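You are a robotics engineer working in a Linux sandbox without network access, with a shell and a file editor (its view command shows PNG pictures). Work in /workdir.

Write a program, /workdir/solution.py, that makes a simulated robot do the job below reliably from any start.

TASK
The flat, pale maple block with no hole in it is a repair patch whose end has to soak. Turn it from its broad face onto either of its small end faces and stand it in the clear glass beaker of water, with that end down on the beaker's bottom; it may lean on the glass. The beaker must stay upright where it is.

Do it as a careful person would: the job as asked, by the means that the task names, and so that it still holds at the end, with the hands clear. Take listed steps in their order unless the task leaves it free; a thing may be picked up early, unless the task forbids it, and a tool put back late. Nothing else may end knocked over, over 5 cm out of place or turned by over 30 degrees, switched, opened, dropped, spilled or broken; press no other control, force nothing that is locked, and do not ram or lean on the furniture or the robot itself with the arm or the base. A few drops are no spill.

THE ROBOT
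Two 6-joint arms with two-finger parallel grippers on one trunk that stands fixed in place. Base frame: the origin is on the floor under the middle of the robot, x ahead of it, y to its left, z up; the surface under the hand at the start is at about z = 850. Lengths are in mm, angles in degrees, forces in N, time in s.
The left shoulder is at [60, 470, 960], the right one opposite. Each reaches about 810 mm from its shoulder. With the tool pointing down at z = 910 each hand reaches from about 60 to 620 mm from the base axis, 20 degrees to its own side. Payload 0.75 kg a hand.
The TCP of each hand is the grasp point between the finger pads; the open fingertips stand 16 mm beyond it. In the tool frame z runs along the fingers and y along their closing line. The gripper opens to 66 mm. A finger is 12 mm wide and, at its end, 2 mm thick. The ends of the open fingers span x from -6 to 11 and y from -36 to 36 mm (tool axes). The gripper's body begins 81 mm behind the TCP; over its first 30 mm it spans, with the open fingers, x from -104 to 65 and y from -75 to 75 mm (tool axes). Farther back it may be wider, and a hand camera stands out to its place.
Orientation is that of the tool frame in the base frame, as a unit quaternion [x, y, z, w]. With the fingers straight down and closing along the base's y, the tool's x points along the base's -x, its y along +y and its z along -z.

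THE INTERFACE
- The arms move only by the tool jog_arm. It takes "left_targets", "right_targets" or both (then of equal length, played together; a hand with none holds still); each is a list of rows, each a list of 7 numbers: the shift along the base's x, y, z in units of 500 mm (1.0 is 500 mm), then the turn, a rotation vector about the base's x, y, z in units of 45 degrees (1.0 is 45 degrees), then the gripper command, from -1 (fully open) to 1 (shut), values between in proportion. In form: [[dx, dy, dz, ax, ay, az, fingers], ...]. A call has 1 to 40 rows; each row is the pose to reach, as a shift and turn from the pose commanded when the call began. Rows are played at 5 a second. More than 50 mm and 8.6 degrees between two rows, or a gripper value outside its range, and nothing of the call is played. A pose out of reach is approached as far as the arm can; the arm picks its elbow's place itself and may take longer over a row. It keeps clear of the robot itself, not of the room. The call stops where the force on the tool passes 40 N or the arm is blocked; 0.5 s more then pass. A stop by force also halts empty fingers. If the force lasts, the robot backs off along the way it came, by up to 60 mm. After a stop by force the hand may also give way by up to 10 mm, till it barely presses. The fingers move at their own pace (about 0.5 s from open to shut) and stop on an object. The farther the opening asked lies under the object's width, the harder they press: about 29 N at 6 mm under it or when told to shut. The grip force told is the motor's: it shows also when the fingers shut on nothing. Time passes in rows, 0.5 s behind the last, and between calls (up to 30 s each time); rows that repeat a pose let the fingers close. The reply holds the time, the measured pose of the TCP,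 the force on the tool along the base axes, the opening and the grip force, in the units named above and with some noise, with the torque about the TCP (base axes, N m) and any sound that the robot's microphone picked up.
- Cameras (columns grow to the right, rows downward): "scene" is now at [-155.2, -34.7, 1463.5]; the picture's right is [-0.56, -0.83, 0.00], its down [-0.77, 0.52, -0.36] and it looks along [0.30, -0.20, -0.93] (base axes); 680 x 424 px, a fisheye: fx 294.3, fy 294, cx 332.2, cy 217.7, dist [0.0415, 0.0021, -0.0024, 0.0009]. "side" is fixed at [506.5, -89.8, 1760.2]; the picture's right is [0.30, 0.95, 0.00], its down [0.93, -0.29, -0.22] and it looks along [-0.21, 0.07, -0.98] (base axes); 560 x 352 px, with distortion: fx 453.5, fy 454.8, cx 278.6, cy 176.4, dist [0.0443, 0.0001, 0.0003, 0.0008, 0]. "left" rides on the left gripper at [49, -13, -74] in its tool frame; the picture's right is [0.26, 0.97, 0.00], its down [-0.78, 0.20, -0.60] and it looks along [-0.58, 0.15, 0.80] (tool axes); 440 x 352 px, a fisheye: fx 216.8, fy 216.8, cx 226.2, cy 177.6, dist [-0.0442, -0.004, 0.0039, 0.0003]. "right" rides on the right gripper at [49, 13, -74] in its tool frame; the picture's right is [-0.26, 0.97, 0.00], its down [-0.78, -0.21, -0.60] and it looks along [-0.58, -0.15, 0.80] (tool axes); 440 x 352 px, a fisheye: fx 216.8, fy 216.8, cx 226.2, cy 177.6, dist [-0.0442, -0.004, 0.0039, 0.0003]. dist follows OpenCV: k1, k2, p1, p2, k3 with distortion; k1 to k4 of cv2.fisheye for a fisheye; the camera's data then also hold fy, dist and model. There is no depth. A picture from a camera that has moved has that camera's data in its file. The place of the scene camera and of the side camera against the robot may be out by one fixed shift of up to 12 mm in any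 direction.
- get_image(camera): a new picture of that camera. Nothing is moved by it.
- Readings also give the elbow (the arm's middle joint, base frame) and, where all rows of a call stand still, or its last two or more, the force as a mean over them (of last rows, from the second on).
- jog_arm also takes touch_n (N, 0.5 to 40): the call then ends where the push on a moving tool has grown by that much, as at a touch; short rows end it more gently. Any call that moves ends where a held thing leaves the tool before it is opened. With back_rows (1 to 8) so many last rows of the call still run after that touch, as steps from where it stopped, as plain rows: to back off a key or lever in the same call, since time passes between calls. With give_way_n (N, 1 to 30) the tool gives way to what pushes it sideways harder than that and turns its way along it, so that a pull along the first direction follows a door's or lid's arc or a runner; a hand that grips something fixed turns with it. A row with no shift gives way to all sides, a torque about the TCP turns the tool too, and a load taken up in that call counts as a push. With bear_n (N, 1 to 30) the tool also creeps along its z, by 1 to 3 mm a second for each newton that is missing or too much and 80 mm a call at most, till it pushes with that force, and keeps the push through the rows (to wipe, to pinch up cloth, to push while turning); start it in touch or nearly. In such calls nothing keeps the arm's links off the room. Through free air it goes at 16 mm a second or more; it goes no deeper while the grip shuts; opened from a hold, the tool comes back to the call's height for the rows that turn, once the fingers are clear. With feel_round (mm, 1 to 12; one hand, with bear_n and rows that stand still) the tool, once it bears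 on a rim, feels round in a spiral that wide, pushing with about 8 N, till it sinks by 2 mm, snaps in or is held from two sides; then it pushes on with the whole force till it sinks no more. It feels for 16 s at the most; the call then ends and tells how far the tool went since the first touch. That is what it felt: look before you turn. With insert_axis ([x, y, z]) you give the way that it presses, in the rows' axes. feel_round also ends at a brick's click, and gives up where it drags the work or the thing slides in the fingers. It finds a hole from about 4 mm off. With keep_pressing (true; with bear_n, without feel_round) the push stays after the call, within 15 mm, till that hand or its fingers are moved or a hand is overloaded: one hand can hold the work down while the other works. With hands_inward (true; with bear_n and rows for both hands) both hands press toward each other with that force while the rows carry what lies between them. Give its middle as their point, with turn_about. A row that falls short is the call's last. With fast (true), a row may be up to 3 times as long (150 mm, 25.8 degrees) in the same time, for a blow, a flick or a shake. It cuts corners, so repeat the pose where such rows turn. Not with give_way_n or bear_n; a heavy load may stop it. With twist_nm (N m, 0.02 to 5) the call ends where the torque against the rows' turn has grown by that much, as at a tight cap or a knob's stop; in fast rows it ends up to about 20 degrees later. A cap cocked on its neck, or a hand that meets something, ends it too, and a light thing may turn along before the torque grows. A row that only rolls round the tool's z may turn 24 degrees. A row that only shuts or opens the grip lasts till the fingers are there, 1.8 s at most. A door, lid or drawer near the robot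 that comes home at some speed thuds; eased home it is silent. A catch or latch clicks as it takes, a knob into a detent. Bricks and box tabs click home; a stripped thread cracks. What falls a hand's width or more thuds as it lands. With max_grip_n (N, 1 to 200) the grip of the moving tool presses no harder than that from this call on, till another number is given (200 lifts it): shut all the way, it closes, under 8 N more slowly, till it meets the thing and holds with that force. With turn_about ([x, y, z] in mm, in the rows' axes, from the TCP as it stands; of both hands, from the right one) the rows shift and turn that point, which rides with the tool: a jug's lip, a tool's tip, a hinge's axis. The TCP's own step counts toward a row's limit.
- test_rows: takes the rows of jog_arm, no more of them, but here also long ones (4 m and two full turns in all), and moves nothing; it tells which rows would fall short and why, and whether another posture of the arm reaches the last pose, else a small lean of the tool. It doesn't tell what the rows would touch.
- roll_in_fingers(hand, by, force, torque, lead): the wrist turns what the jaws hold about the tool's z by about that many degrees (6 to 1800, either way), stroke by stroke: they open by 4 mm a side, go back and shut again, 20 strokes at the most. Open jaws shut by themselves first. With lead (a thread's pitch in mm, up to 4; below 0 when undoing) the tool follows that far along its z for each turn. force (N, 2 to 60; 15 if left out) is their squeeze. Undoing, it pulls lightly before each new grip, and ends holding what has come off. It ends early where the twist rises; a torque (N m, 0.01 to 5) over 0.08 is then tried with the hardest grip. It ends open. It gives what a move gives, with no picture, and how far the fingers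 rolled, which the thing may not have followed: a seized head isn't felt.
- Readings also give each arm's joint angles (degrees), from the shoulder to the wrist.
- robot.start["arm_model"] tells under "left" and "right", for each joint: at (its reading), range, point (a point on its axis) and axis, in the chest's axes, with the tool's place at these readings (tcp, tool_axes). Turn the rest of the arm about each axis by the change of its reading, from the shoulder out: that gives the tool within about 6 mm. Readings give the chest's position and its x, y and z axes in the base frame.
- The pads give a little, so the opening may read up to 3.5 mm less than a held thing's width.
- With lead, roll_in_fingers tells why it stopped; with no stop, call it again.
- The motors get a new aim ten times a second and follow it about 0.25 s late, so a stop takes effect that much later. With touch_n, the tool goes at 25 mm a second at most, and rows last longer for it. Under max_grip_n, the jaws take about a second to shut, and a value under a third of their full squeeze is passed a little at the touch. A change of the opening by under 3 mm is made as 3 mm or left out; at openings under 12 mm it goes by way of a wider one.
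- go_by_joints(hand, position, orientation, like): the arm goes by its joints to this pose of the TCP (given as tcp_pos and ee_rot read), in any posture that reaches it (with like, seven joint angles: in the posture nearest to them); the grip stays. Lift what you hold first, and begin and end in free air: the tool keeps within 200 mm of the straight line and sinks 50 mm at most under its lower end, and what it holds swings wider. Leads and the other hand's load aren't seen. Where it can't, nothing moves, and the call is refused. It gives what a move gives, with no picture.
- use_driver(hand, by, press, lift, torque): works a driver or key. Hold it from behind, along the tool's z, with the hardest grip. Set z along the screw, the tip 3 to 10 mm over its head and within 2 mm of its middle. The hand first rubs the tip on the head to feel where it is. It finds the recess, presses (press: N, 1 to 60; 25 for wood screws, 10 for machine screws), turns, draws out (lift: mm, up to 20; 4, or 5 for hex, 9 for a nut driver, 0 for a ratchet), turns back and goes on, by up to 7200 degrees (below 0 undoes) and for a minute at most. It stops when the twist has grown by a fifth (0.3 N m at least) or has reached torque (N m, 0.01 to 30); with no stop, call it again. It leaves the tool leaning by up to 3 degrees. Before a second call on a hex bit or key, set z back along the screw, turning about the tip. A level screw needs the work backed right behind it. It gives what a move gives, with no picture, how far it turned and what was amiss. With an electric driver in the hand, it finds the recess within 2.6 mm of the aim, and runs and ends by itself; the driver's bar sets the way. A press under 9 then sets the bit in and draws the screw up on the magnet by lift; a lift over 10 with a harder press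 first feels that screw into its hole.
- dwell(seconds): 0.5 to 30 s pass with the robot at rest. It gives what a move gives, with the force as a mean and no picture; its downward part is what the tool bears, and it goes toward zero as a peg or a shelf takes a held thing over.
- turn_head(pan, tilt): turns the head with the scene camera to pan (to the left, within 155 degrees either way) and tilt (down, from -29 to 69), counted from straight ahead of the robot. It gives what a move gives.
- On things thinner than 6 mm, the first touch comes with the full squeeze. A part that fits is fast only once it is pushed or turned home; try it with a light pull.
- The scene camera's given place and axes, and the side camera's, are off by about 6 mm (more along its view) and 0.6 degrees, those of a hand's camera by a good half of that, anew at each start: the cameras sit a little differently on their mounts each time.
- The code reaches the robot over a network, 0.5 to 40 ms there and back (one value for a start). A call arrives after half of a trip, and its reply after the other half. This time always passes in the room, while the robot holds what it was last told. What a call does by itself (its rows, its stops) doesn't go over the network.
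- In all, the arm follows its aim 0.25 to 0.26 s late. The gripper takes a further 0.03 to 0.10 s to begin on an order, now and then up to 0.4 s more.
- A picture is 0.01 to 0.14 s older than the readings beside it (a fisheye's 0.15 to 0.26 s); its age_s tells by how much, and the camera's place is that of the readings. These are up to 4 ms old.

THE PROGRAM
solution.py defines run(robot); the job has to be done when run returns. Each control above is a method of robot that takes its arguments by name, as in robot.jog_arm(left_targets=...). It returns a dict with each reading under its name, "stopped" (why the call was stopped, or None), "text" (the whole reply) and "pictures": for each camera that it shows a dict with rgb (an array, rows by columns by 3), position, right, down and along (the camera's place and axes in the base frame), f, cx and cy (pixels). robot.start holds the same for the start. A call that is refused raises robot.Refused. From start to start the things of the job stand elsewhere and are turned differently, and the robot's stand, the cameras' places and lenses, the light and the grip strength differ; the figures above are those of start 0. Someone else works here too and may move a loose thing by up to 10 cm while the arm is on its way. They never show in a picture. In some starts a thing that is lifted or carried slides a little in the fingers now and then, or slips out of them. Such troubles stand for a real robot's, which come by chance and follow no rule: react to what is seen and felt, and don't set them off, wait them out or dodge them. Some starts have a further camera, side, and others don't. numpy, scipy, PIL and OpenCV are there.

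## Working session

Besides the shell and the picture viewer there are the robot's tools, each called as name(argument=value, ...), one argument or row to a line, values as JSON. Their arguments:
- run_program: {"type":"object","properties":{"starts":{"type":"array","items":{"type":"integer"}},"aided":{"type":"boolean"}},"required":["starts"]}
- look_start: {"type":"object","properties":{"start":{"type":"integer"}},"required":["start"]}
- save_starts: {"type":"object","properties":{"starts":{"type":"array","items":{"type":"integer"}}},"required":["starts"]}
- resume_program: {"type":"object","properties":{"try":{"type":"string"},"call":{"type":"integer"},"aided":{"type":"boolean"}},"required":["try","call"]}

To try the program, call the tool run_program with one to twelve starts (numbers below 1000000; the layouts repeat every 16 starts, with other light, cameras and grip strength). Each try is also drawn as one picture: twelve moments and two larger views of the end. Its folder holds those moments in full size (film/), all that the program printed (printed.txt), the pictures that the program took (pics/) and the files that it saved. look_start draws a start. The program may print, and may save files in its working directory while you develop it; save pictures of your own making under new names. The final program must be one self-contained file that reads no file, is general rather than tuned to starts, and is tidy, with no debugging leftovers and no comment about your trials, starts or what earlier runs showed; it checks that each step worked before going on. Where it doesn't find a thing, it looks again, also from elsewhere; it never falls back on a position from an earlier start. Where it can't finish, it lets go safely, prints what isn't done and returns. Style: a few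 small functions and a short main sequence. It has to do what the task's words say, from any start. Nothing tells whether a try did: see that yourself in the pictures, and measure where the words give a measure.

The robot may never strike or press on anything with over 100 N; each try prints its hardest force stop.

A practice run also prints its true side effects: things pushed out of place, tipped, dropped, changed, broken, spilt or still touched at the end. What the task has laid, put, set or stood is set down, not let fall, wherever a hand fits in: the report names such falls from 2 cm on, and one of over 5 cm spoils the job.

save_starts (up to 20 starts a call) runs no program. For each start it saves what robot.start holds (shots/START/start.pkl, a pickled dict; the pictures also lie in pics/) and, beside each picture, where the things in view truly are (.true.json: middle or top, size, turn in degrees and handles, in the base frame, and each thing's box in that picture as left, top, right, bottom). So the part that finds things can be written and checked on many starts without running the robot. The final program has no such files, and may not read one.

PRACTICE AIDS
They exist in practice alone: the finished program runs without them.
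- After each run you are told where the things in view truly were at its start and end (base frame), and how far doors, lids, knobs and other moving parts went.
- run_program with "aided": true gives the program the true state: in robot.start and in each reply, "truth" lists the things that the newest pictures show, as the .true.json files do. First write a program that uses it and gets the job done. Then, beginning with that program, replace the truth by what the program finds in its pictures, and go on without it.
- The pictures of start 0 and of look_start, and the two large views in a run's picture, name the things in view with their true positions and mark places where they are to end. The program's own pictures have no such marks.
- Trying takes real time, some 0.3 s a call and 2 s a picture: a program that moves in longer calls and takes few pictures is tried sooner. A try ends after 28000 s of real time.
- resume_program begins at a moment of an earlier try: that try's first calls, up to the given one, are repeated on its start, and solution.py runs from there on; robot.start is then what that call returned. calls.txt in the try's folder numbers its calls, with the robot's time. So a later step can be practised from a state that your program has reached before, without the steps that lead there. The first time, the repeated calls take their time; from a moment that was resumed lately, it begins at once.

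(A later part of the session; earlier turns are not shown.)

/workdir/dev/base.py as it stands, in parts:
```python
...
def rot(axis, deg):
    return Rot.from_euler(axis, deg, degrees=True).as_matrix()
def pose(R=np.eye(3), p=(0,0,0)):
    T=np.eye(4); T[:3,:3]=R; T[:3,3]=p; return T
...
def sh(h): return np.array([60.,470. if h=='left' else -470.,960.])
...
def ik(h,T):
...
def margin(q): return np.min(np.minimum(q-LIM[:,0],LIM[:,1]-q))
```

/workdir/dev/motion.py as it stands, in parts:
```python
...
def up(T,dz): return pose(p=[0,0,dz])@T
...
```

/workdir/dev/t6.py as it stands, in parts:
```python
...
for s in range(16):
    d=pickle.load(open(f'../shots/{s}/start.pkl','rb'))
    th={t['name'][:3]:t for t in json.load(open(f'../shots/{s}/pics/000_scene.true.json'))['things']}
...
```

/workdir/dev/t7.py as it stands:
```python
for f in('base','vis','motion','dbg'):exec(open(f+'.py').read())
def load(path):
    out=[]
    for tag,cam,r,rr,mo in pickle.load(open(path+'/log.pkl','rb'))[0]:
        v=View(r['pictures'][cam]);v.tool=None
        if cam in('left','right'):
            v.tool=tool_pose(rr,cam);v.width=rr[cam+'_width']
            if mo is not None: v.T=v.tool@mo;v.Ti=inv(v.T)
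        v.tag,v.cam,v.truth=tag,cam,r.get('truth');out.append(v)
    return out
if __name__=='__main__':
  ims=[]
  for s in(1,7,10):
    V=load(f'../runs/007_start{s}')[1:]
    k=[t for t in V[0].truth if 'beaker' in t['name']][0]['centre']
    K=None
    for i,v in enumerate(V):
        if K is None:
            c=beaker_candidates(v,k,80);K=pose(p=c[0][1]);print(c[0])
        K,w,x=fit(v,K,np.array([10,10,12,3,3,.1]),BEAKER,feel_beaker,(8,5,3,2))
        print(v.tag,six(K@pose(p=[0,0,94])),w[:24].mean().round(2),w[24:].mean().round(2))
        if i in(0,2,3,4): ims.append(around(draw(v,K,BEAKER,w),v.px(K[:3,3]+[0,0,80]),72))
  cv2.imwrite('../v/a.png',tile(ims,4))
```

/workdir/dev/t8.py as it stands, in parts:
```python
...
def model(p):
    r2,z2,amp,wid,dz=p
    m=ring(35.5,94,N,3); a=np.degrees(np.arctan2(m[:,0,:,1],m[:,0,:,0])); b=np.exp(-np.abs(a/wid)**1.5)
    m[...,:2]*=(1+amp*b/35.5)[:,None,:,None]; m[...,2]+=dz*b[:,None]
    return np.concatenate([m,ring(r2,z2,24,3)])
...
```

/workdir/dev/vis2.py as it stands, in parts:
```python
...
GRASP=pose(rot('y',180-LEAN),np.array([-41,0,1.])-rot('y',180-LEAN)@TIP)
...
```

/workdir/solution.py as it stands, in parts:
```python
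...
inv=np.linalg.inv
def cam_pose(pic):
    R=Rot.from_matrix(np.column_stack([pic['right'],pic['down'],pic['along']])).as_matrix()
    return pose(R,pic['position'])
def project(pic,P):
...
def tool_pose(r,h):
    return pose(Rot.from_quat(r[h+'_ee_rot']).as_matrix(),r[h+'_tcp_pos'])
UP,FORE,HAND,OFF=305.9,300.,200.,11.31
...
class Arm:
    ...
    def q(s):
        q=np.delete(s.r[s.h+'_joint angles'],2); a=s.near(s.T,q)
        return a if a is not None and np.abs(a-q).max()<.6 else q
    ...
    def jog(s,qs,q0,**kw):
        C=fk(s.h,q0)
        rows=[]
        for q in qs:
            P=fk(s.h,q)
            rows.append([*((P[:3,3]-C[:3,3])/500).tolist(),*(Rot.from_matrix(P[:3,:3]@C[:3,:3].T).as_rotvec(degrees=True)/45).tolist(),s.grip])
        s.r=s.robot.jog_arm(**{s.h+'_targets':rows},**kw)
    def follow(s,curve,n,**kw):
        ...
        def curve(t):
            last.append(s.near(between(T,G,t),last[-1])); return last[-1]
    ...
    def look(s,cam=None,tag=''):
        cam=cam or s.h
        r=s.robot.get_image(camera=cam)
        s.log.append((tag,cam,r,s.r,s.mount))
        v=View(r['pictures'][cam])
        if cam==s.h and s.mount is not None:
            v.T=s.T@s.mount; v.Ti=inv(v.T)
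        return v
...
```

View /workdir/v/a.png

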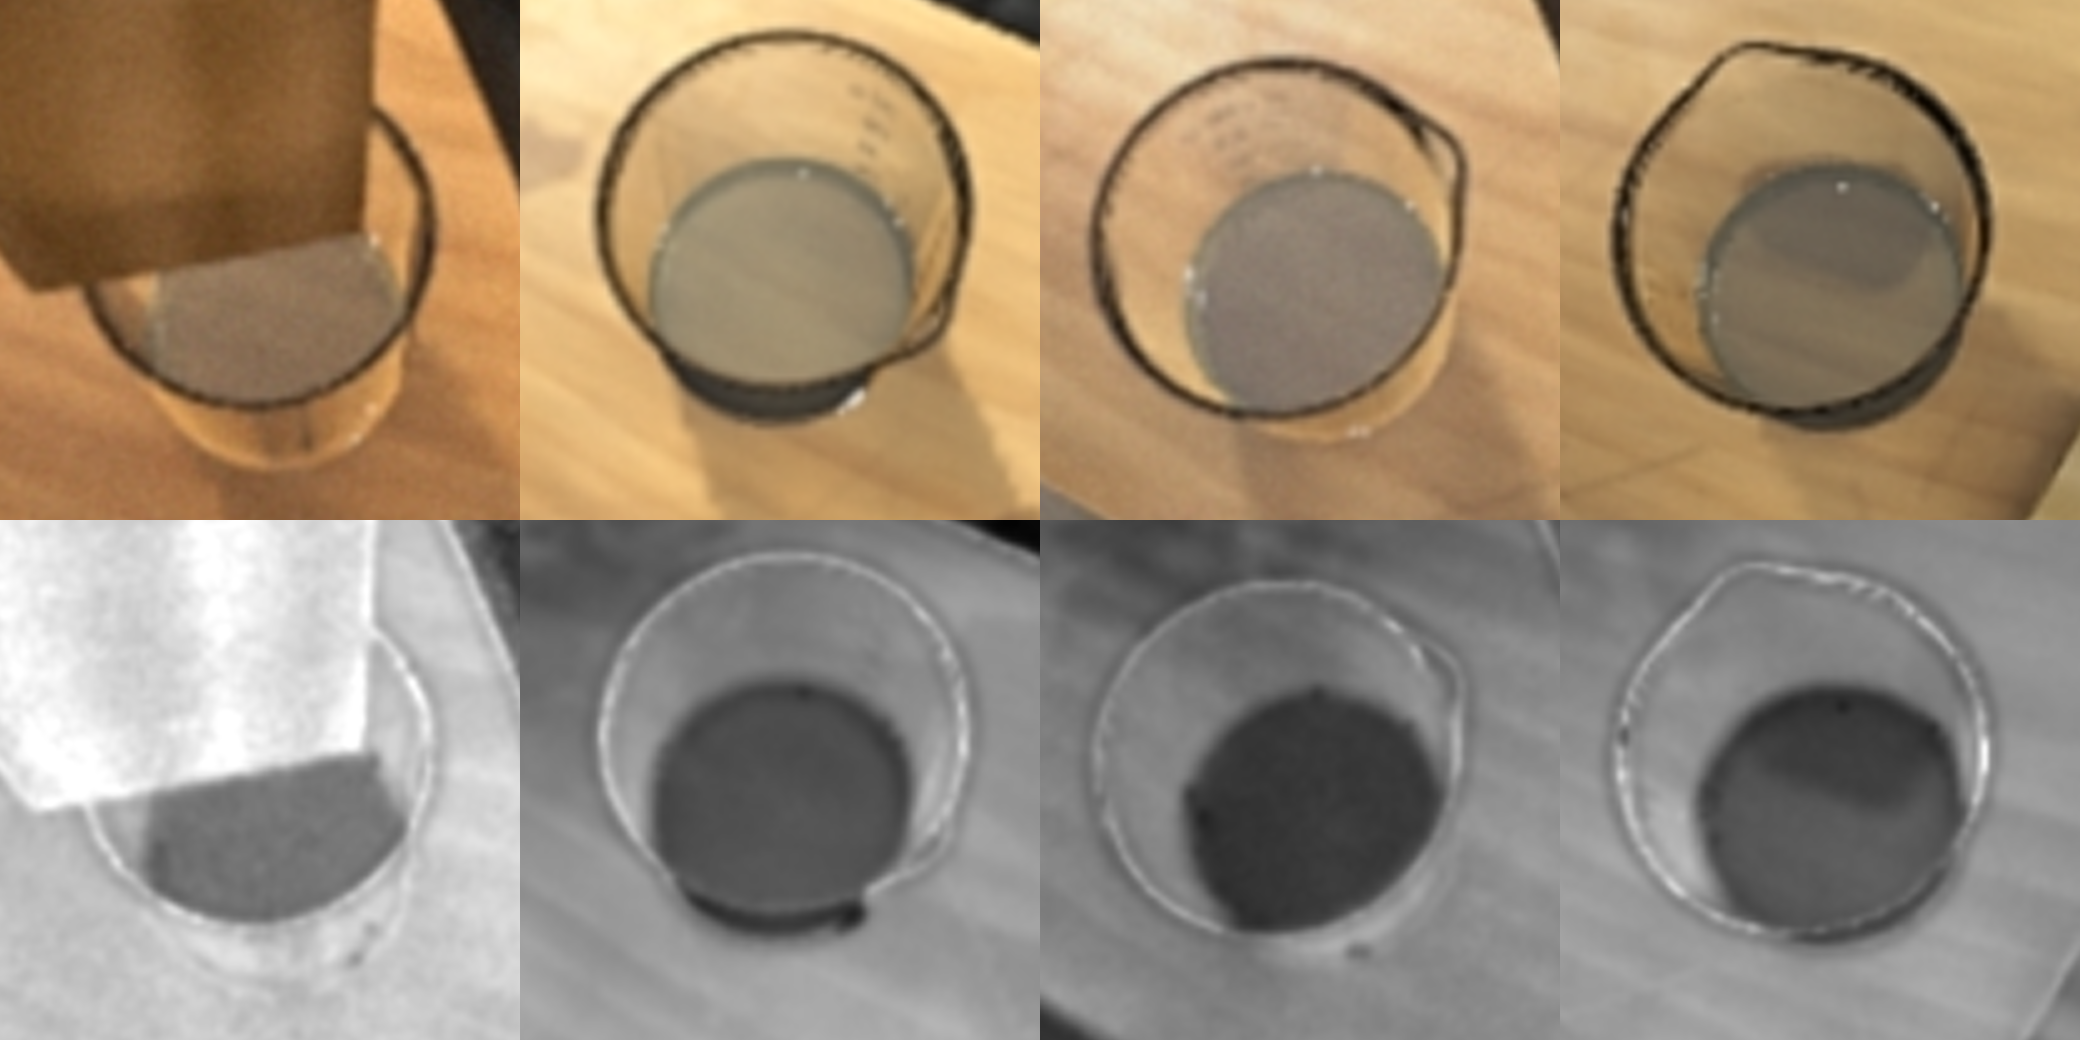

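```bash
cd /workdir/dev && cat > t11.py <<'E'
exec(open('t7.py').read().split("if __name__")[0]); exec(open('vis2.py').read())
import json,glob
def azimuth(d): return np.degrees(np.arctan2(d[1],d[0]))
def ease(h,T):
    q=ik(h,T)
    return min(margin(q[0]),abs(q[0][4])-8,q[0][2]-20) if q else -99
LAY=[]
for s in range(16):
    t=json.load(open(glob.glob(f'../shots/{s}/pics/*scene.true.json')[0]))
    t=t if isinstance(t,list) else t.get('things',t)
    if s==0: print(t)
    k=[a for a in t if 'beaker' in a['name']][0]; b=[a for a in t if 'block' in a['name'] or 'patch' in a['name']][0]
    LAY.append((b['centre'],b['yaw'],k['centre'],k['yaw']))
    out=[]
    for h in('right','left'):
        pk=[min(ease(h,up(pose(rot('z',b['yaw']+e),b['centre'])@GRASP,z)) for z in(0,100)) for e in(0,180)]
        kc=np.array(k['centre']);rad=azimuth(kc-sh(h))
        def ins(phi,z,f): return pose(rot('z',phi)@rot('y',90)@rot('x',180),np.r_[kc[:2],z+55]+rot('z',phi)@[f,0,0])@GRASP
        for ov in(0,35):
            w=[(min(ease(h,ins(rad+a,z,f)) for z,f in((985,0),(852,0),(985,ov))),a) for a in range(-60,61,5)]
            pk+=max(w)
        out.append(np.round(pk))
    print(s,b['centre'][:2],b['yaw'],k['centre'][:2],*out)
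pickle.dump(LAY,open('lay.pkl','wb'))
E
python3 t11.py
```

```text
[{'name': 'maple repair patch', 'centre': [368.0, -114.0, 856.0], 'size': [110.0, 60.0, 12.0], 'yaw': -30.0, 'tilt': 0, 'foot_top_z': [850.0, 862.0], 'box': [232, 115, 259, 151]}, {'name': 'lab beaker', 'centre': [530.0, -28.0, 897.0], 'size': [75.0, 71.0, 95.0], 'yaw': 76.0, 'tilt': 0, 'foot_top_z': [850.0, 945.0], 'box': [172, 81, 213, 126]}]
0 [368.0, -114.0] -30.0 [530.0, -28.0] [41. 31. 34. 35. 34. 35.] [ 15. -99.  29.  30.  24.  25.]
1 [395.0, -110.0] 84.0 [376.0, 80.0] [ 35. -99.  36.  35.  36.  35.] [-99. -99.  51.  45.  51.  45.]
2 [323.0, -94.0] 178.0 [425.0, 91.0] [20. 44. 30. 30. 30. 30.] [-99. -99.  47. -45.  47. -45.]
3 [414.0, -118.0] -42.0 [446.0, 165.0] [ 33.  31.  14. -20. -99.  60.] [  4. -99.  51.  45.  51.  45.]
4 [433.0, -62.0] -157.0 [308.0, 73.0] [-99.  35.  39.  40.  39.  40.] [-99. -99.  53.  50.  53.  50.]
5 [384.0, -139.0] 120.0 [450.0, 106.0] [44. 30. 27. 30. 21. 25.] [-99.   8.  46.  45.  46.  45.]
6 [530.0, -62.0] 30.0 [349.0, -8.0] [ 35. -99.  45. -45.  45. -45.] [-99. -99.  44.  40.  44.  40.]
7 [511.0, -171.0] -135.0 [328.0, 22.0] [-99.  29.  44.  40.  44.  40.] [-99. -99.  48.  45.  48.  45.]
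8 [386.0, -119.0] 28.0 [423.0, 125.0] [ 26. -99.  26. -30.  20.  25.] [-99. -99.  51.  45.  51.  45.]
9 [438.0, -141.0] -103.0 [431.0, 44.0] [-99.  35.  36. -35.  36. -35.] [-99. -99.  43.  40.  43.  40.]
10 [380.0, -109.0] -100.0 [420.0, 15.0] [-99.  32.  38. -40.  38. -40.] [  1. -99.  42.  40.  42.  40.]
11 [291.0, -203.0] -55.0 [391.0, 49.0] [40. 49. 37. 35. 37. 35.] [-99. -99.  46. -45.  46. -45.]
12 [353.0, -69.0] 174.0 [493.0, 127.0] [  3.  44.  18.  20. -99.  60.] [-99.  20.  44.  40.  44.  40.]
13 [354.0, -193.0] 21.0 [365.0, 7.0] [23. 11. 43. 40. 43. 40.] [-99. -99.  44. -40.  44. -40.]
14 [370.0, -193.0] 166.0 [382.0, 64.0] [27. 41. 37. 35. 37. 35.] [-99. -99.  48. -45.  48. -45.]
15 [266.0, -105.0] -105.0 [372.0, 132.0] [ 6. 21. 30. 30. 27. 30.] [ 32. -99.  54. -50.  54. -50.]
```

```bash
cd /workdir/dev && cat > main.py <<'E'
"""Stand the maple patch on its end in the beaker of water.

Poses are 4 x 4 matrices in the base frame (mm). The block's frame has x along its length, away from
the gripped end, and z out of the face that the hand camera sees. The beaker's frame stands in the
middle of its foot, with x toward the spout.
"""
import cv2
import numpy as np
from numpy.linalg import inv, norm
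from scipy.optimize import least_squares
from scipy.spatial.transform import Rotation

TABLE = 850.0
HALF = np.array([55.0, 30.0, 6.0])              # half the block's size
RIM_R, RIM_Z, FLOOR_Z = 35.5, 94.0, 3.0         # the beaker
WATER_R, WATER_Z = 33.0, 24.0
WORKPLACE = np.array([430.0, -20.0, TABLE])

UPPER_ARM, FOREARM, HAND, ELBOW_BEND = 305.9, 300.0, 200.0, 11.31
JOINT_RANGE = np.array([[-175, -104, 2, -175, -105, -175], [175, 70, 178, 175, 126, 175]])
OPEN, SHUT = -1.0, 1.0


class Trouble(Exception):
    """A step did not work."""


# ---------------------------------------------------------------- geometry

def pose(turn=np.eye(3), at=(0, 0, 0)):
    matrix = np.eye(4)
    matrix[:3, :3], matrix[:3, 3] = turn, at
    return matrix


def turn(axes, degrees):
    return Rotation.from_euler(axes, degrees, degrees=True).as_matrix()


def shift(x=0.0, y=0.0, z=0.0):
    return pose(at=(x, y, z))


def nudge(x):
    return pose(Rotation.from_rotvec(x[3:], degrees=True).as_matrix(), x[:3])


def change(a, b):
    """Shift and rotation vector that lead from pose a to pose b."""
    return np.r_[b[:3, 3] - a[:3, 3], Rotation.from_matrix(b[:3, :3] @ a[:3, :3].T).as_rotvec(degrees=True)]


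def place(frame, points):
    return np.asarray(points, float) @ frame[:3, :3].T + frame[:3, 3]


def azimuth(vector):
    return np.degrees(np.arctan2(vector[1], vector[0]))


# The tool in the block's frame. It leans, so that it is still above the bench when the block hangs.
LEANING = turn("y", 180 - 22)
GRASP = pose(LEANING, [-41, 0, 0.5] - LEANING @ [-1.9, 0, 17.3])
HANGING = turn("y", 90) @ turn("x", 180)
CORNERS = HALF * [[x, y, z] for x in (-1, 1) for y in (-1, 1) for z in (-1, 1)]
GRIPPER = np.array([[x, y, z]
                    for z, back, front, wide in ((17, -2, 11, 36), (-15, -12, 18, 48), (-48, -24, 25, 62),
                                                 (-81, -104, 65, 75), (-130, -104, 65, 75))
                    for x in np.linspace(back, front, 7) for y in np.linspace(-wide, wide, 7)])


# ---------------------------------------------------------------- the arm

class Arm:
    """One arm, moved along paths in its joints with their friction made up for."""

    def __init__(self, robot, side):
        self.robot, self.side, self.reply = robot, side, robot.start
        self.sense = 1 if side == "right" else -1
        self.shoulder = np.array([60.0, -470.0 * self.sense, 960.0])
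        self.grip = OPEN
        self.strain = np.zeros(6)       # how far the command is ahead of each joint
        self.mount = None               # the hand camera in the tool frame

    @property
    def tool(self):
        return pose(Rotation.from_quat(self.reply[self.side + "_ee_rot"]).as_matrix(), self.reply[self.side + "_tcp_pos"])

    @property
    def width(self):
        return self.reply[self.side + "_width"]

    @property
    def holding(self):
        return self.grip == SHUT and abs(self.width - 2 * HALF[1]) < 4.5

    @property
    def joints(self):
        read = np.delete(self.reply[self.side + "_joint angles"], 2)
        exact = self.solve(self.tool, read)
        return exact if exact is not None and np.abs(exact - read).max() < 0.6 else read

    def forward(self, q):
        swivel = turn("z", self.sense * q[0])
        upper, fore = swivel @ turn("y", q[1] + ELBOW_BEND), swivel @ turn("y", q[1] + q[2])
        hand = fore @ turn("ZYZ", q[3:] * [self.sense, 1, self.sense])
        return pose(hand, self.shoulder + UPPER_ARM * upper[:, 2] + FOREARM * fore[:, 2] + HAND * hand[:, 2])

    def wrist(self, tool):
        return tool[:3, 3] - HAND * tool[:3, 2] - self.shoulder

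    def solve(self, tool, like=None):
        """Joint angles for a tool pose, or None where it is out of reach."""
        wrist = self.wrist(tool)
        span = norm(wrist)
        if not 100 < span < UPPER_ARM + FOREARM:
            return None
        spread = (UPPER_ARM ** 2 - FOREARM ** 2) / span
        pitch, above, below = np.degrees(np.arccos(
            [wrist[2] / span, (span + spread) / (2 * UPPER_ARM), (span - spread) / (2 * FOREARM)]))
        fore = turn("ZY", [azimuth(wrist), pitch + below])
        hand = Rotation.from_matrix(fore.T @ tool[:3, :3]).as_euler("ZYZ", degrees=True) * [self.sense, 1, self.sense]
        arm = [self.sense * azimuth(wrist), pitch - above - ELBOW_BEND, above + below + ELBOW_BEND]
        both = np.r_[arm, hand], np.r_[arm, (hand * [1, -1, 1] + [0, 180, 0]) % 360 - 180]
        return both[0] if like is None else min(both, key=lambda q: np.abs(q - like).sum())

    def ease(self, *tools):
        """Degrees that these poses leave to a joint's end, a straight elbow or a straight wrist."""
        postures = [self.solve(tool) for tool in tools]
        if any(q is None for q in postures):
            return -np.inf
        return min(min(*(q - JOINT_RANGE[0]), *(JOINT_RANGE[1] - q), q[2] - 20, q[4] - 8) for q in postures)

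    def within_reach(self, tool):
        """The pose, drawn level toward the shoulder as far as the arm needs it."""
        wrist = self.wrist(tool)
        beyond = max(0, 1 - np.sqrt(585 ** 2 - wrist[2] ** 2) / norm(wrist[:2]))
        return shift(*(-beyond * wrist[:2])) @ tool

    def dead_band(self, q):
        return np.array([0.15, 0.45 + 0.0016 * norm(self.wrist(self.forward(q))[:2]), 0.45, 0.12, 0.25, 0.15])

    def follow(self, curve):
        """Go along curve(t), joint angles for t from 0 to 1, and end with the joints relaxed."""
        poses = [self.forward(curve(t)) for t in np.linspace(0, 1, 21)]
        steps = np.array([change(a, b) for a, b in zip(poses, poses[1:])])
        count = int(20 * max(norm(steps[:, :3], axis=1).max() / 20, norm(steps[:, 3:], axis=1).max() / 3.5)) + 3
        if count > 36:
            self.follow(lambda t: curve(t / 2))
            return self.follow(lambda t: curve(0.5 + t / 2) + (1 - t) * (self.joints - curve(0.5)))
        start = self.joints
        path = [curve(t) for t in (1 - np.cos(np.linspace(0, np.pi, count + 1)[1:])) / 2]
        ways, anchor = np.zeros((count, 6)), start
        for i, q in enumerate(path):
            moving = np.abs(q - anchor) > 0.06
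            ways[i], anchor = np.where(moving, np.sign(q - anchor), ways[i - 1]), np.where(moving, q, anchor)
        for i in reversed(range(count - 1)):
            ways[i] = np.where(ways[i] == 0, ways[i + 1], ways[i])
        aims = [start + 0.8 * ways[0] * self.dead_band(start)] + [q + way * self.dead_band(q) for q, way in zip(path, ways)]
        commanded = self.forward(start + self.strain)
        self.jog([change(commanded, self.forward(q)) for q in aims + aims[-1:] * 2 + path[-1:]])
        band, end = self.dead_band(start), self.joints
        self.strain = np.where((end - start) * ways[-1] > 0.1, 0, np.clip(path[-1] - end, -band, band))
        if self.reply["stopped"]:
            raise Trouble(f"the arm was stopped ({self.reply['stopped']})")

    def jog(self, changes):
        rows = [[*(c[:3] / 500).tolist(), *(c[3:] / 45).tolist(), self.grip] for c in changes]
        self.reply = self.robot.jog_arm(**{self.side + "_targets": rows})

    def posture(self, tool, like=None):
        q = self.solve(tool, like)
        if q is None:
            raise Trouble("a pose is out of reach")
        return q

    def line(self, goal):
        start, like = self.tool, self.joints
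        way = change(start, goal)
        self.follow(lambda t: self.posture(pose(nudge(t * way)[:3, :3] @ start[:3, :3], start[:3, 3] + t * way[:3]), like))

    def swing(self, goal, load=GRIPPER):
        """Go by the joints, in an arc that keeps the hand and its load above the beaker."""
        start, end = self.joints, self.posture(goal)

        def arc(rise):
            return lambda t: start + t * (end - start) - [0, rise * np.sin(np.pi * t), 0, 0, 0, 0]

        def lowest(curve, times):
            return min(place(self.forward(curve(t)), load)[:, 2].min() for t in times)

        floor = min(TABLE + RIM_Z + 45, lowest(arc(0), (0, 1)) - 5)
        self.follow(arc(next((r for r in range(0, 30, 2) if lowest(arc(r), np.linspace(0, 1, 25)) > floor), 30)))

    def rise(self, height):
        """Go straight up until the TCP is so high above the bench."""
        if self.tool[2, 3] < TABLE + height - 10:
            self.line(self.within_reach(shift(z=TABLE + height - self.tool[2, 3]) @ self.tool))

    def park(self):
        self.rise(200)
        self.swing(pose(turn("y", 180), [280, -430 * self.sense, 1150]))

    def fingers(self, grip):
        self.grip = grip
        self.jog(np.zeros((5, 6)))

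    def look(self):
        view = View(self.robot.get_image(camera=self.side)["pictures"][self.side])
        if self.mount is not None:
            view.frame = self.tool @ self.mount
        return view


# ---------------------------------------------------------------- pictures

class View:
    """A fisheye picture with its camera's pose and the colour channels that the searches use."""

    def __init__(self, picture):
        self.picture = picture
        axes = np.column_stack([picture["right"], picture["down"], picture["along"]])
        self.frame = pose(Rotation.from_matrix(axes).as_matrix(), picture["position"])
        self.rgb = picture["rgb"].astype(np.float32)
        red, self.green, blue = np.moveaxis(np.log(cv2.GaussianBlur(self.rgb, (0, 0), 0.7) + 8), -1, 0)
        self.warm = red - blue                      # low in water
        self.pale = 1.2 * self.green - red          # higher on maple than on the bench
        bench = (self.warm > 0.3) & (red > 4.35)
        self.level = np.median(red[bench]) if bench.any() else 5.0
        self.wood = cv2.erode(((self.warm > 0.12) & (red > self.level - 0.75)).astype(np.float32), np.ones((3, 3)))

    def pixels(self, points):
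        lens, p = self.picture, place(inv(self.frame), points)
        off_axis = norm(p[..., :2], axis=-1) + 1e-9
        angle = np.arctan2(off_axis, p[..., 2])
        scale = angle * np.polyval([*lens["dist"][3::-1], 1], angle ** 2) / off_axis
        return p[..., :2] * scale[..., None] * [lens["f"], lens["fy"]] + [lens["cx"], lens["cy"]]


def sample(channel, pixels):
    flat = pixels.astype(np.float32).reshape(-1, pixels.shape[-2], 2)
    return cv2.remap(channel, flat, None, cv2.INTER_LINEAR).reshape(pixels.shape[:-1] + channel.shape[2:])


# Coarse searches, in maps of the bench as seen from above

CELL = 2.0


def map_points(centre, span, height):
    ticks = np.arange(-span, span + 1, CELL)
    x, y = np.meshgrid(centre[0] + ticks, centre[1] + ticks)
    return np.stack([x, y, np.full_like(x, TABLE + height)], -1)


def beside(values, offset):
    """The map's values at this offset (mm) from each cell."""
    return np.roll(values, -np.round(np.asarray(offset)[::-1] / CELL).astype(int), (0, 1))


def best_cell(score, border):
    inner = score[border:-border, border:-border]
    row, column = np.add(np.unravel_index(inner.argmax(), inner.shape), border)
    return float(score[row, column]), row, column


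def search_block(view, centre, span):
    """Score and pose of the best rectangle of the block's size that is paler than the wood round it."""
    points = map_points(centre, span + 60, 2 * HALF[2])
    pixels, size, found = view.pixels(points), len(points), []
    maps, middle = (sample(view.pale, pixels), sample(view.wood, pixels)), (size - 1) / 2
    for angle in range(0, 180, 5):
        warp = cv2.getRotationMatrix2D((middle, middle), angle, 1)
        pale, wood = (cv2.warpAffine(m, warp, (size, size)) for m in maps)
        sides = []
        for out in np.array([[1, 0], [-1, 0], [0, 1], [0, -1]]):
            on_wood = beside(wood, -3 * out) * beside(wood, 3 * out)
            edge = np.clip((beside(pale, -3 * out) - beside(pale, 3 * out)) / 0.06, -1, 1) * on_wood + 0.15 * (1 - on_wood)
            edge = cv2.dilate(cv2.blur(edge, (1, 25) if out[0] else (49, 1)), np.ones((1, 3) if out[0] else (3, 1)))
            sides.append(beside(edge, out * HALF[:2]))
        filled = np.clip(cv2.blur(wood, (51, 27)) - 0.8, -1, 0)
        score, row, column = best_cell((2 * np.mean(sides, 0) + np.min(sides, 0)) / 3 + 2 * filled, 30)
        found.append((score, pose(turn("z", angle), [centre[0], centre[1], TABLE + HALF[2]])
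                      @ shift((column - middle) * CELL, (row - middle) * CELL)))
    return max(found, key=lambda f: f[0])


def search_beaker(view, centre, span):
    """Score and pose of the best grey disc with a thin ring above it."""
    points = map_points(centre, span + 40, 0)
    low, high = view.pixels(points + [0, 0, 29.5]), view.pixels(points + [0, 0, RIM_Z])
    warm, green = sample(view.warm, low), sample(view.green, high)
    water, rim, block = [], [], np.ones((3, 3))
    for angle in np.radians(np.arange(0, 360, 15)):
        out = np.array([np.cos(angle), np.sin(angle)])
        water.append(np.clip((beside(warm, 36 * out) - beside(warm, 26 * out)) / 0.15, -1, 1))
        inner, outer = (beside(green, r * out) - beside(green, 34.2 * out) for r in (29.2, 39.2))
        line = np.maximum(np.minimum(inner, outer), 0.5 * np.minimum(-inner, -outer))
        rim.append(cv2.dilate(np.clip(line / 0.1, 0, 1), block))
    lit = cv2.blur((sample(view.green, low) > view.level - 1.35).astype(np.float32), (21, 21))
    score, row, column = best_cell(np.clip(np.mean(water, 0), 0, 1) * np.sqrt(cv2.dilate(np.mean(rim, 0), block)) * lit, 20)
    return score, pose(at=points[row, column])


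# Fine fits of a thing's edges. A model is a set of strokes: a few points along an edge, and the same
# points moved outward. A cue rates places across each stroke for how much they look like that edge.

def strokes(a, b, count, outward, points=8):
    along = np.linspace(a, b, count * points).reshape(count, points, 3)
    return np.stack([along, along + outward], 1)


def ring(radius, height, count, spout=0.0):
    angle = np.linspace(-np.pi, np.pi, 3 * count, endpoint=False).reshape(count, 3, 1)
    out = np.concatenate([np.cos(angle), np.sin(angle), 0 * angle], -1)
    along = radius * out + [0, 0, height] + spout * np.exp(-np.abs(angle / 0.215) ** 1.5) * (out + [0, 0, 0.27])
    return np.stack([along, along + out], 1)


def block_edges(ends, clear_of_fingers):
    length, width, thick = HALF
    return np.concatenate(
        [strokes([x * length, 3 - width, z * thick], [x * length, width - 3, z * thick], 4, [x, 0, z]) for x, z in ends]
        + [strokes([clear_of_fingers - length, y * width, thick], [length - 3, y * width, thick], 6, [0, y, 0]) for y in (-1, 1)])


def finger_edges(width):
    edges = []
    for side in (1, -1):
        front, back = np.array([[x, side * (width / 2 + 0.5), 17.3] for x in (8.1, -1.9)])
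        inner, outer, corner = np.array([[-0.35, 0.09 * side, -1], [0.21, 0.42 * side, -1], front + [0, 1.6 * side, 0]])
        edges += [strokes(front - [2, 0, 0], back + [2, 0, 0], 2, [0, 0, 1]),
                  strokes(back + 2 * inner, back + 26 * inner, 4, [-1, 0, 0]),
                  strokes(corner + 2 * outer, corner + 20 * outer, 4, [1, 0, 0])]
    return np.concatenate(edges)


LYING_EDGES = block_edges([(-1, 1), (1, 1)], 3)
HELD_EDGES = block_edges([(-1, 1), (-1, -1), (1, 1)], 18)
RIM_EDGES, WATER_EDGES = ring(RIM_R, RIM_Z, 48, spout=3.7), ring(WATER_R, WATER_Z, 24)


def rising(channel, across, gap=2):
    profile = sample(channel, across).mean(1)
    return np.roll(profile, -gap, 1) - np.roll(profile, gap, 1)


def darker_inside(view, across):
    return np.tanh(rising(view.rgb, across)[..., 1] / 50)


def finger_cue(view, across):
    return rising(view.rgb, across)[..., 0] / 200


def greyer_inside(view, across):
    return np.tanh(rising(view.warm, across) / 0.1)


def paler_inside(view, across):
    wood = sample(view.wood, across).mean(1)
    edge = 0.25 * rising(view.pale, across, 6) - rising(view.pale, across)
    return np.tanh(edge / 0.03) * np.roll(wood, 4, 1) * (1 + np.roll(wood, -4, 1)) / 2 + edge


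def any_edge(view, across):
    return np.tanh(norm(rising(view.rgb, across), axis=-1) / 45)


def snap(view, frame, model, cue, reach):
    """For each stroke: the nearest good edge within reach (pixels), its normal and its strength."""
    pixels, outside = np.moveaxis(view.pixels(place(frame, model)), 1, 0)
    normal = np.gradient(pixels, axis=1)[..., ::-1] * [1, -1]
    normal *= np.sign(np.sum(normal * (outside - pixels), (1, 2), keepdims=True)) / (norm(normal, axis=-1, keepdims=True) + 1e-9)
    offsets = np.arange(-reach - 5, reach + 5.01, 0.5)
    rating, offsets = cue(view, pixels[:, :, None] + normal[:, :, None] * offsets[:, None])[:, 9:-9], offsets[10:-10]
    before, here, after = rating[:, :-2], rating[:, 1:-1], rating[:, 2:]
    peaks = np.where((here >= before) & (here > after), np.clip(here, 0, None), 0)
    best = np.arange(len(model)), np.argmax(peaks * np.exp(-0.5 * (offsets / reach) ** 2), 1)
    between = np.clip(0.25 * (before - after)[best] / ((before - 2 * here + after)[best] - 1e-9), -0.25, 0.25)
    return pixels + normal * (offsets[best[1]] + between)[:, None, None], normal, np.minimum(peaks[best], 1)


def fit(view, guess, doubt, parts, start=np.zeros(6), reaches=(8, 5, 3, 2)):
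    """Quality (0 to 1) and pose of the fit of (model, cue) parts; doubt is the guess's, in mm and degrees."""
    x, doubt, points = start, np.asarray(doubt, float), np.concatenate([model[:, 0] for model, _ in parts])
    for reach in reaches:
        edges, normal, weight = map(np.concatenate, zip(*(snap(view, guess @ nudge(x), *part, reach) for part in parts)))

        def misses(x):
            return np.sum((view.pixels(place(guess @ nudge(x), points)) - edges) * normal, -1).mean(1)

        def residuals(x, scale=max(reach / 4, 0.5)):
            miss = misses(x) / scale
            return np.r_[weight * np.sign(miss) * scale * np.sqrt(np.log1p(miss ** 2)) / 0.3, x / doubt]

        x = least_squares(residuals, x, x_scale=doubt, max_nfev=12).x
    return float(np.mean(weight * np.exp(-misses(x) ** 2))), guess @ nudge(x)


def best(fits):
    return max(fits, key=lambda f: f[0])


def behind_block(view, block, points):
    eye = place(inv(block), view.frame[:3, 3])
    rays = place(inv(block), points) - eye
    near, far = np.sort([(-HALF - 1.5 - eye) / rays, (HALF + 1.5 - eye) / rays], 0)
    return near.max(-1) < np.minimum(far.min(-1), 1)


def fit_beaker(view, guess, doubt, block, reaches=(8, 5, 3, 2)):
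    """Fit the rim, and the water's edge where it shows through the mouth."""
    eye, shore = place(inv(guess), view.frame[:3, 3]), WATER_EDGES[:, 0, 1]
    at_rim = shore + (eye - shore) * (RIM_Z - WATER_Z) / (eye[2] - WATER_Z)
    parts = (RIM_EDGES, darker_inside), (WATER_EDGES[norm(at_rim[:, :2], axis=1) < RIM_R - 4.5], greyer_inside)
    parts = [(model[~behind_block(view, block, place(guess, model[:, 0, 1]))], cue) for model, cue in parts]
    parts = [part for part in parts if len(part[0])]
    return fit(view, guess, doubt, parts, reaches=reaches) if parts else (0.0, guess)


# ---------------------------------------------------------------- the job

def calibrate(arm):
    """Find how the hand camera sits, from the open fingers in its picture."""
    arm.mount = None
    view, parts = arm.look(), [(finger_edges(arm.width), finger_cue)]
    quality, tool = best(fit(view, arm.tool, [3, 3, 3, 0.25, 0.25, 0.25], parts, np.array([x, y, 0, 0, 0, 0.0]), (12, 6, 3, 2))
                         for x in (-3, 3) for y in (-4, 4))
    note('fingers', quality, change(np.eye(4), inv(arm.tool) @ tool))
    arm.mount = inv(tool) @ view.frame


def survey(robot, arms):
    """Rough poses of the block and the beaker, by the head's camera."""
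    blocks, beakers = [], []
    for pan, tilt in (0, 50), (-20, 60), (20, 60):
        robot.turn_head(pan=pan, tilt=tilt)
        view = View(robot.get_image(camera="scene")["pictures"]["scene"])
        blocks.append(search_block(view, WORKPLACE, 300))
        beakers.append(search_beaker(view, WORKPLACE, 300))
        note('survey', blocks[-1][0], blocks[-1][1][:2, 3], beakers[-1][0], beakers[-1][1][:2, 3])
        if best(blocks)[0] > 0.6 and best(beakers)[0] > 0.5:
            break
        for arm in arms:
            arm.park()
    return best(blocks)[1], best(beakers)[1]


def choose_end(arm, block, beaker):
    """The block's pose counted from the end that the arm takes with most room."""
    def merit(end):
        hull = place(inv(beaker) @ end @ GRASP, GRIPPER)
        room = np.maximum(norm(hull[:, :2], axis=1) - RIM_R, hull[:, 2] - RIM_Z).min()
        return min(arm.ease(end @ GRASP, end @ shift(z=60) @ GRASP), room)

    merit, end = best((merit(end), end) for end in (block, block @ pose(turn("z", 180))))
    note('end', merit)
    if merit < 0:
        raise Trouble("neither end of the block can be reached")
    return end


def hover(arm, block, beaker):
    """Come over the block and find it with the hand camera."""
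    for _ in range(4):
        block = choose_end(arm, block, beaker)
        arm.rise(140)
        arm.swing(arm.within_reach(shift(z=125) @ block @ GRASP))
        if arm.mount is None:
            calibrate(arm)
        view = arm.look()
        score, found = search_block(view, block[:3, 3], 140)
        quality, found = fit(view, found, [10, 10, 15, 3, 3, 4], [(LYING_EDGES, paler_inside)])
        note('hover', score, quality, found)
        if quality < 0.4:
            raise Trouble("the block is not where it was seen")
        found = choose_end(arm, found, beaker)
        off, block = change(block, found), found
        if norm(off[:2]) < 45 and abs(off[5]) < 25:
            return block
    raise Trouble("the block does not lie still")


def pick(arm, block):
    """Lower the open fingers round the block's end, looking at every step, and grip it."""
    heights = [60, 30, 14, 0]
    for _ in range(12):
        goal = shift(z=heights[0]) @ GRASP
        arm.line(block @ goal)
        quality, block = fit(arm.look(), block, [4, 4, 4, 1.5, 1.5, 2], [(LYING_EDGES, paler_inside)])
        off = change(goal, inv(block) @ arm.tool)
        note('pick', heights[0], quality, off)
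        if quality < 0.4:
            raise Trouble("the block has moved")
        if heights[0] == 0 and off[2] > 5:
            heights.insert(0, 14)
        elif heights[0] > 14 or np.all(np.abs(off[:3]) < ([4, 1.8, 4] if heights[0] else [2.5, 3, 1.5])):
            heights.pop(0)
        if not heights:
            break
    else:
        raise Trouble("the fingers do not come round the block")
    arm.fingers(SHUT)
    if not arm.holding:
        raise Trouble("the fingers missed the block")


def in_hand(arm, view, held):
    """The block in the tool frame, measured anew."""
    if not arm.holding:
        raise Trouble("the block slipped out")
    doubt, parts = [4, 1.5, 4, 1, 6, 1], [(HELD_EDGES, any_edge)]
    quality, block = fit(view, arm.tool @ held, doubt, parts)
    note('held', quality, change(np.eye(4), GRASP @ inv(arm.tool) @ block))
    if quality < 0.5:
        raise Trouble("the block has shifted in the fingers")
    return inv(arm.tool) @ block


def upright(beaker, heading):
    """The beaker's frame turned about its axis to this heading."""
    return beaker @ pose(turn("z", heading - azimuth(beaker[:3, 0])))


def hanging(frame, height, held, swung=0):
    """The tool pose that hangs the block on the frame's axis, its lower end so high."""
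    return frame @ pose(turn("y", -swung) @ HANGING, [0, 0, height + 2 * HALF[0]]) @ shift(HALF[0]) @ inv(held)


def peeking(frame, held):
    """The block above the beaker, its end swung out of the camera's way."""
    return hanging(frame, RIM_Z + 45, held, swung=13)


def choose_heading(arm, beaker, held):
    def ease(heading):
        frame = upright(beaker, heading)
        return arm.ease(peeking(frame, held), hanging(frame, RIM_Z + 25, held), hanging(frame, 0, held))

    radial = azimuth(beaker[:3, 3] - arm.shoulder)
    merit, heading = best((ease(radial + a) - 0.1 * abs(a), radial + a) for a in range(-50, 51, 5))
    note('heading', merit, heading - radial)
    if merit < -5:
        raise Trouble("the beaker is out of reach")
    return heading


def carry(arm, beaker):
    """Turn the block upright and bring it over the beaker; gives the poses of both, seen from there."""
    held = inv(GRASP)
    arm.line(shift(z=25) @ arm.tool)
    held = in_hand(arm, arm.look(), held)
    arm.rise(170)
    for _ in range(3):
        heading = choose_heading(arm, beaker, held)
        arm.swing(peeking(upright(beaker, heading), held), np.r_[GRIPPER, place(held, CORNERS)])
        view = arm.look()
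        held = in_hand(arm, view, held)
        score, found = search_beaker(view, beaker[:3, 3], 140)
        found = fit_beaker(view, found, [10, 10, 15, 3, 3, 0.1], arm.tool @ held)[1]
        quality, found = best(fit_beaker(view, upright(found, spout), [5, 5, 10, 3, 3, 15], arm.tool @ held, (4, 2))
                              for spout in range(0, 360, 20))
        note('peek', score, quality, found)
        if quality < 0.4:
            raise Trouble("the beaker is not where it was seen")
        moved, beaker = norm((found - beaker)[:2, 3]), found
        if moved < 50:
            return held, beaker, heading
    raise Trouble("the beaker does not stand still")


def insert(arm, held, beaker, heading):
    """Lower the block along the beaker's axis to its bottom, looking at every step."""
    entry = RIM_Z + 7
    heights = [RIM_Z + 25, entry, RIM_Z - 12, 55, 25, FLOOR_Z - 1]
    for _ in range(20):
        arm.line(hanging(upright(beaker, heading), heights[0], held))
        view = arm.look()
        held = in_hand(arm, view, held)
        quality, beaker = fit_beaker(view, beaker, [4, 4, 4, 0.7, 0.7, 3], arm.tool @ held)
        block = inv(upright(beaker, heading)) @ arm.tool @ held
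        ahead, aside, height = place(block, [HALF[0], 0, 0])
        note('insert', heights[0], quality, np.array([ahead, aside, height]), block[:2, 0] * 57.3, beaker[:2, 2] * 57.3,
             place(beaker, [0, 0, 94]), arm.reply[arm.side + '_force'])
        if quality < 0.3:
            raise Trouble("the beaker has moved")
        if height > RIM_Z - 5 > heights[0]:
            heights = [RIM_Z + 15, entry] + heights
        elif heights[0] != entry or (abs(aside) < 1.2 and abs(ahead) < 3):
            heights.pop(0)
        if not heights:
            return held, beaker
    raise Trouble("the block does not go into the beaker")


def run(robot):
    arm, other = Arm(robot, "right"), Arm(robot, "left")
    other.park()
    block, beaker = survey(robot, [arm])
    for _ in range(3):
        try:
            block = hover(arm, block, beaker)
            pick(arm, block)
            break
        except Trouble as trouble:
            note('trouble', trouble)
    held, beaker, heading = carry(arm, beaker)
    insert(arm, held, beaker, heading)
    arm.fingers(OPEN)
    arm.look()
    arm.line(shift(z=45) @ arm.tool)
    arm.look()
E
cat > devlog.py <<'E'


# ---- development logging
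import pickle, traceback
np.set_printoptions(precision=1, suppress=True, linewidth=170)
LOG=[]; NOTES=[]
def fmt(a):
    if isinstance(a,np.ndarray) and a.shape==(4,4): return str(np.r_[a[:3,3],Rotation.from_matrix(a[:3,:3]).as_euler('xyz',degrees=True)])
    if isinstance(a,(float,np.floating)): return f'{a:.2f}'
    return str(a)
def note(*a):
    NOTES.append(' '.join(fmt(x) for x in a)); LOG.append(('note',a))
_look=Arm.look
def look(self):
    v=_look(self); LOG.append(('look',v.picture,v.frame,self.tool,self.width)); NOTES.append(f'  [look {sum(l[0]=="look" for l in LOG)-1} t={self.reply["clock"]} w={self.width}]'); return v
Arm.look=look
_jog=Arm.jog
def jog(self,*a,**k):
    _jog(self,*a,**k); LOG.append(('jog',self.side,{k:v for k,v in self.reply.items() if k!='pictures'}))
    if self.reply['stopped']: NOTES.append('STOP '+self.reply['text'])
Arm.jog=jog
_run=run
def run(robot):
    try: _run(robot)
    except Exception: NOTES.append(traceback.format_exc()); print(NOTES[-1][-500:])
    finally:
        pickle.dump(LOG,open('log.pkl','wb')); open('notes.txt','w').write('\n'.join(NOTES)+'\n')
E
cat > build.sh <<'E'
cd /workdir/dev && cat main.py devlog.py > ../solution.py && python3 -m py_compile ../solution.py && echo built
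E
sh build.sh
cat > t12.py <<'E'
exec(open('../solution.py').read())
class R: start=None
import pickle,time
for side in('right','left'):
    a=Arm(R,side)
    q=np.array([50,20,80,-40,50,100.]);T=a.forward(q);print(a.solve(T),a.solve(T,np.array([50,20,80,140,-50,-80.])),fmt(a.forward(a.solve(T,np.array([50,20,80,140,-50,-80.])))),fmt(T))
for s in range(16):
    st=pickle.load(open(f'../shots/{s}/start.pkl','rb'));R.start=st
    a=Arm(R,'right');v=View(st['pictures']['scene']);t=time.process_time()
    b=search_block(v,WORKPLACE,300);k=search_beaker(v,WORKPLACE,300)
    L=pickle.load(open('lay.pkl','rb'))[s]
    print(s,change(a.forward(a.joints),a.tool),round(b[0],2),b[1][:2,3]-L[0][:2],(azimuth(b[1][:,0])-L[1]+90)%180-90,round(k[0],2),k[1][:2,3]-L[2][:2],round(time.process_time()-t,2))
E
python3 t12.py
```

```text
built
[ 50.  20.  80. -40.  50. 100.] [ 50.  20.  80. 140. -50. -80.] [ 495.8 -103.8 1031.4  146.5   34.2  137.5] [ 495.8 -103.8 1031.4  146.5   34.2  137.5]
[ 50.  20.  80. -40.  50. 100.] [ 50.  20.  80. 140. -50. -80.] [ 495.8  103.8 1031.4 -146.5   34.2 -137.5] [ 495.8  103.8 1031.4 -146.5   34.2 -137.5]
0 [-0. -0.  0.  0.  0.  0.] 0.99 [4.5 4.9] -5.0 0.52 [-4.  4.] 0.23
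1 [-0. -0. -0. -0.  0.  0.] 0.96 [-5.   1.6] -4.0 0.86 [-8.  0.] 0.19
2 [ 0.  0.  0.  0. -0. -0.] 0.95 [-0.7 13.2] -3.0 0.46 [-5. 11.] 0.18
3 [-0. -0. -0. -0.  0.  0.] 0.75 [-10.5  -5.1] 2.0 0.69 [-16. -11.] 0.2
4 [ 0. -0.  0.  0.  0. -0.] 0.77 [-2.   4.1] -3.0 0.77 [-6.  3.] 0.18
5 [-0. -0.  0. -0. -0. -0.] 1.0 [-0.6 -0.3] -1.4210854715202004e-14 0.63 [-4.  4.] 0.18
6 [-0.  0. -0. -0.  0.  0.] 0.75 [12.7 14.7] 0.0 0.79 [ 7. 12.] 0.21
7 [ 0.  0.  0.  0. -0. -0.] 0.58 [ 3.5 -3.4] 5.0 0.85 [-6.  2.] 0.17
8 [ 0.  0.  0.  0. -0. -0.] 0.78 [ 1.9 -0.1] -3.0 0.81 [ 3. -9.] 0.19
9 [-0. -0.  0. -0.  0.  0.] 0.93 [ 6.3 -5.4] 3.0 0.78 [-1.  2.] 0.2
10 [ 0. -0.  0. -0.  0.  0.] 0.94 [-10.7  -1.8] 0.0 0.75 [-16.  -1.] 0.18
11 [ 0.  0. -0.  0. -0.  0.] 0.91 [1.6 6.2] 0.0 0.77 [-5.  5.] 0.18
12 [-0. -0.  0. -0. -0. -0.] 0.96 [-13.    6.7] 1.0 0.57 [-19.   5.] 0.2
13 [ 0.  0. -0.  0. -0. -0.] 0.96 [-7.  15.1] -1.0 0.85 [-9. 11.] 0.19
14 [ 0.  0.  0.  0. -0.  0.] 0.7 [-1.1 -1.1] -1.0 0.85 [2. 0.] 0.2
15 [ 0. -0.  0.  0.  0.  0.] 1.0 [  5.9 -25.9] 0.0 0.8 [ -2. -20.] 0.19
```

run_program(
  starts=[1,4,3],
)

```text
start 1: the program ran to its end; ended at 63 s after 39 calls; force stops 0; side effects: none; picture: runs/008_start1/film.png
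truly, at the start (base frame, mm): maple repair patch middle [395.0, -110.0, 856.0], turned 84.0 degrees; lab beaker middle [376.0, 80.0, 897.0], turned 74.0 degrees
truly, at the end (base frame, mm): maple repair patch middle [377.0, 86.0, 909.0], turned 78.0 degrees; lab beaker middle [374.0, 82.0, 897.0], turned 74.0 degrees

start 4: the program ran to its end; ended at 59 s after 39 calls; force stops 0; side effects: none; picture: runs/008_start4/film.png
truly, at the start (base frame, mm): maple repair patch middle [433.0, -62.0, 856.0], turned -157.0 degrees; lab beaker middle [308.0, 73.0, 897.0], turned 177.0 degrees
truly, at the end (base frame, mm): maple repair patch middle [305.0, 77.0, 909.0], turned 3.0 degrees; lab beaker middle [308.0, 74.0, 897.0], turned 177.0 degrees

start 3: the program crashed; ended at 60 s after 32 calls; force stops 0; side effects: maple patch is still touched; picture: runs/008_start3/film.png
truly, at the start (base frame, mm): maple repair patch middle [414.0, -118.0, 856.0], turned -42.0 degrees; lab beaker middle [446.0, 165.0, 897.0], turned -77.0 degrees
truly, at the end (base frame, mm): maple repair patch middle [411.0, -207.0, 881.0], turned -39.0 degrees; lab beaker middle [446.0, 165.0, 897.0], turned -77.0 degrees
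Traceback (most recent call last):
  File "solution.py", line 637, in run
    try: _run(robot)
         ~~~~^^^^^^^
  File "solution.py", line 608, in run
    held, beaker, heading = carry(arm, beaker)
                            ~~~~~^^^^^^^^^^^^^
  File "solution.py", line 553, in carry
    held = in_hand(arm, arm.look(), held)
  File "solution.py", line 517, in in_hand
    raise Trouble("the block has shifted in the fingers")
<run_path>.Trouble: the block has shifted in the fingers

Traceback (most recent call last):
  File "solution.py", line 640, in run
    pickle.dump(LOG,open('log.pkl','wb')); open('notes.txt','w').write('\n'.join(NOTES)+'\n')
    ~~~~~~~~~~~^^^^^^^^^^^^^^^^^^^^^^^^^^
_pickle.PicklingError: Can't pickle <class '<run_path>.Trouble'>: import of module '<run_path>' failed
```

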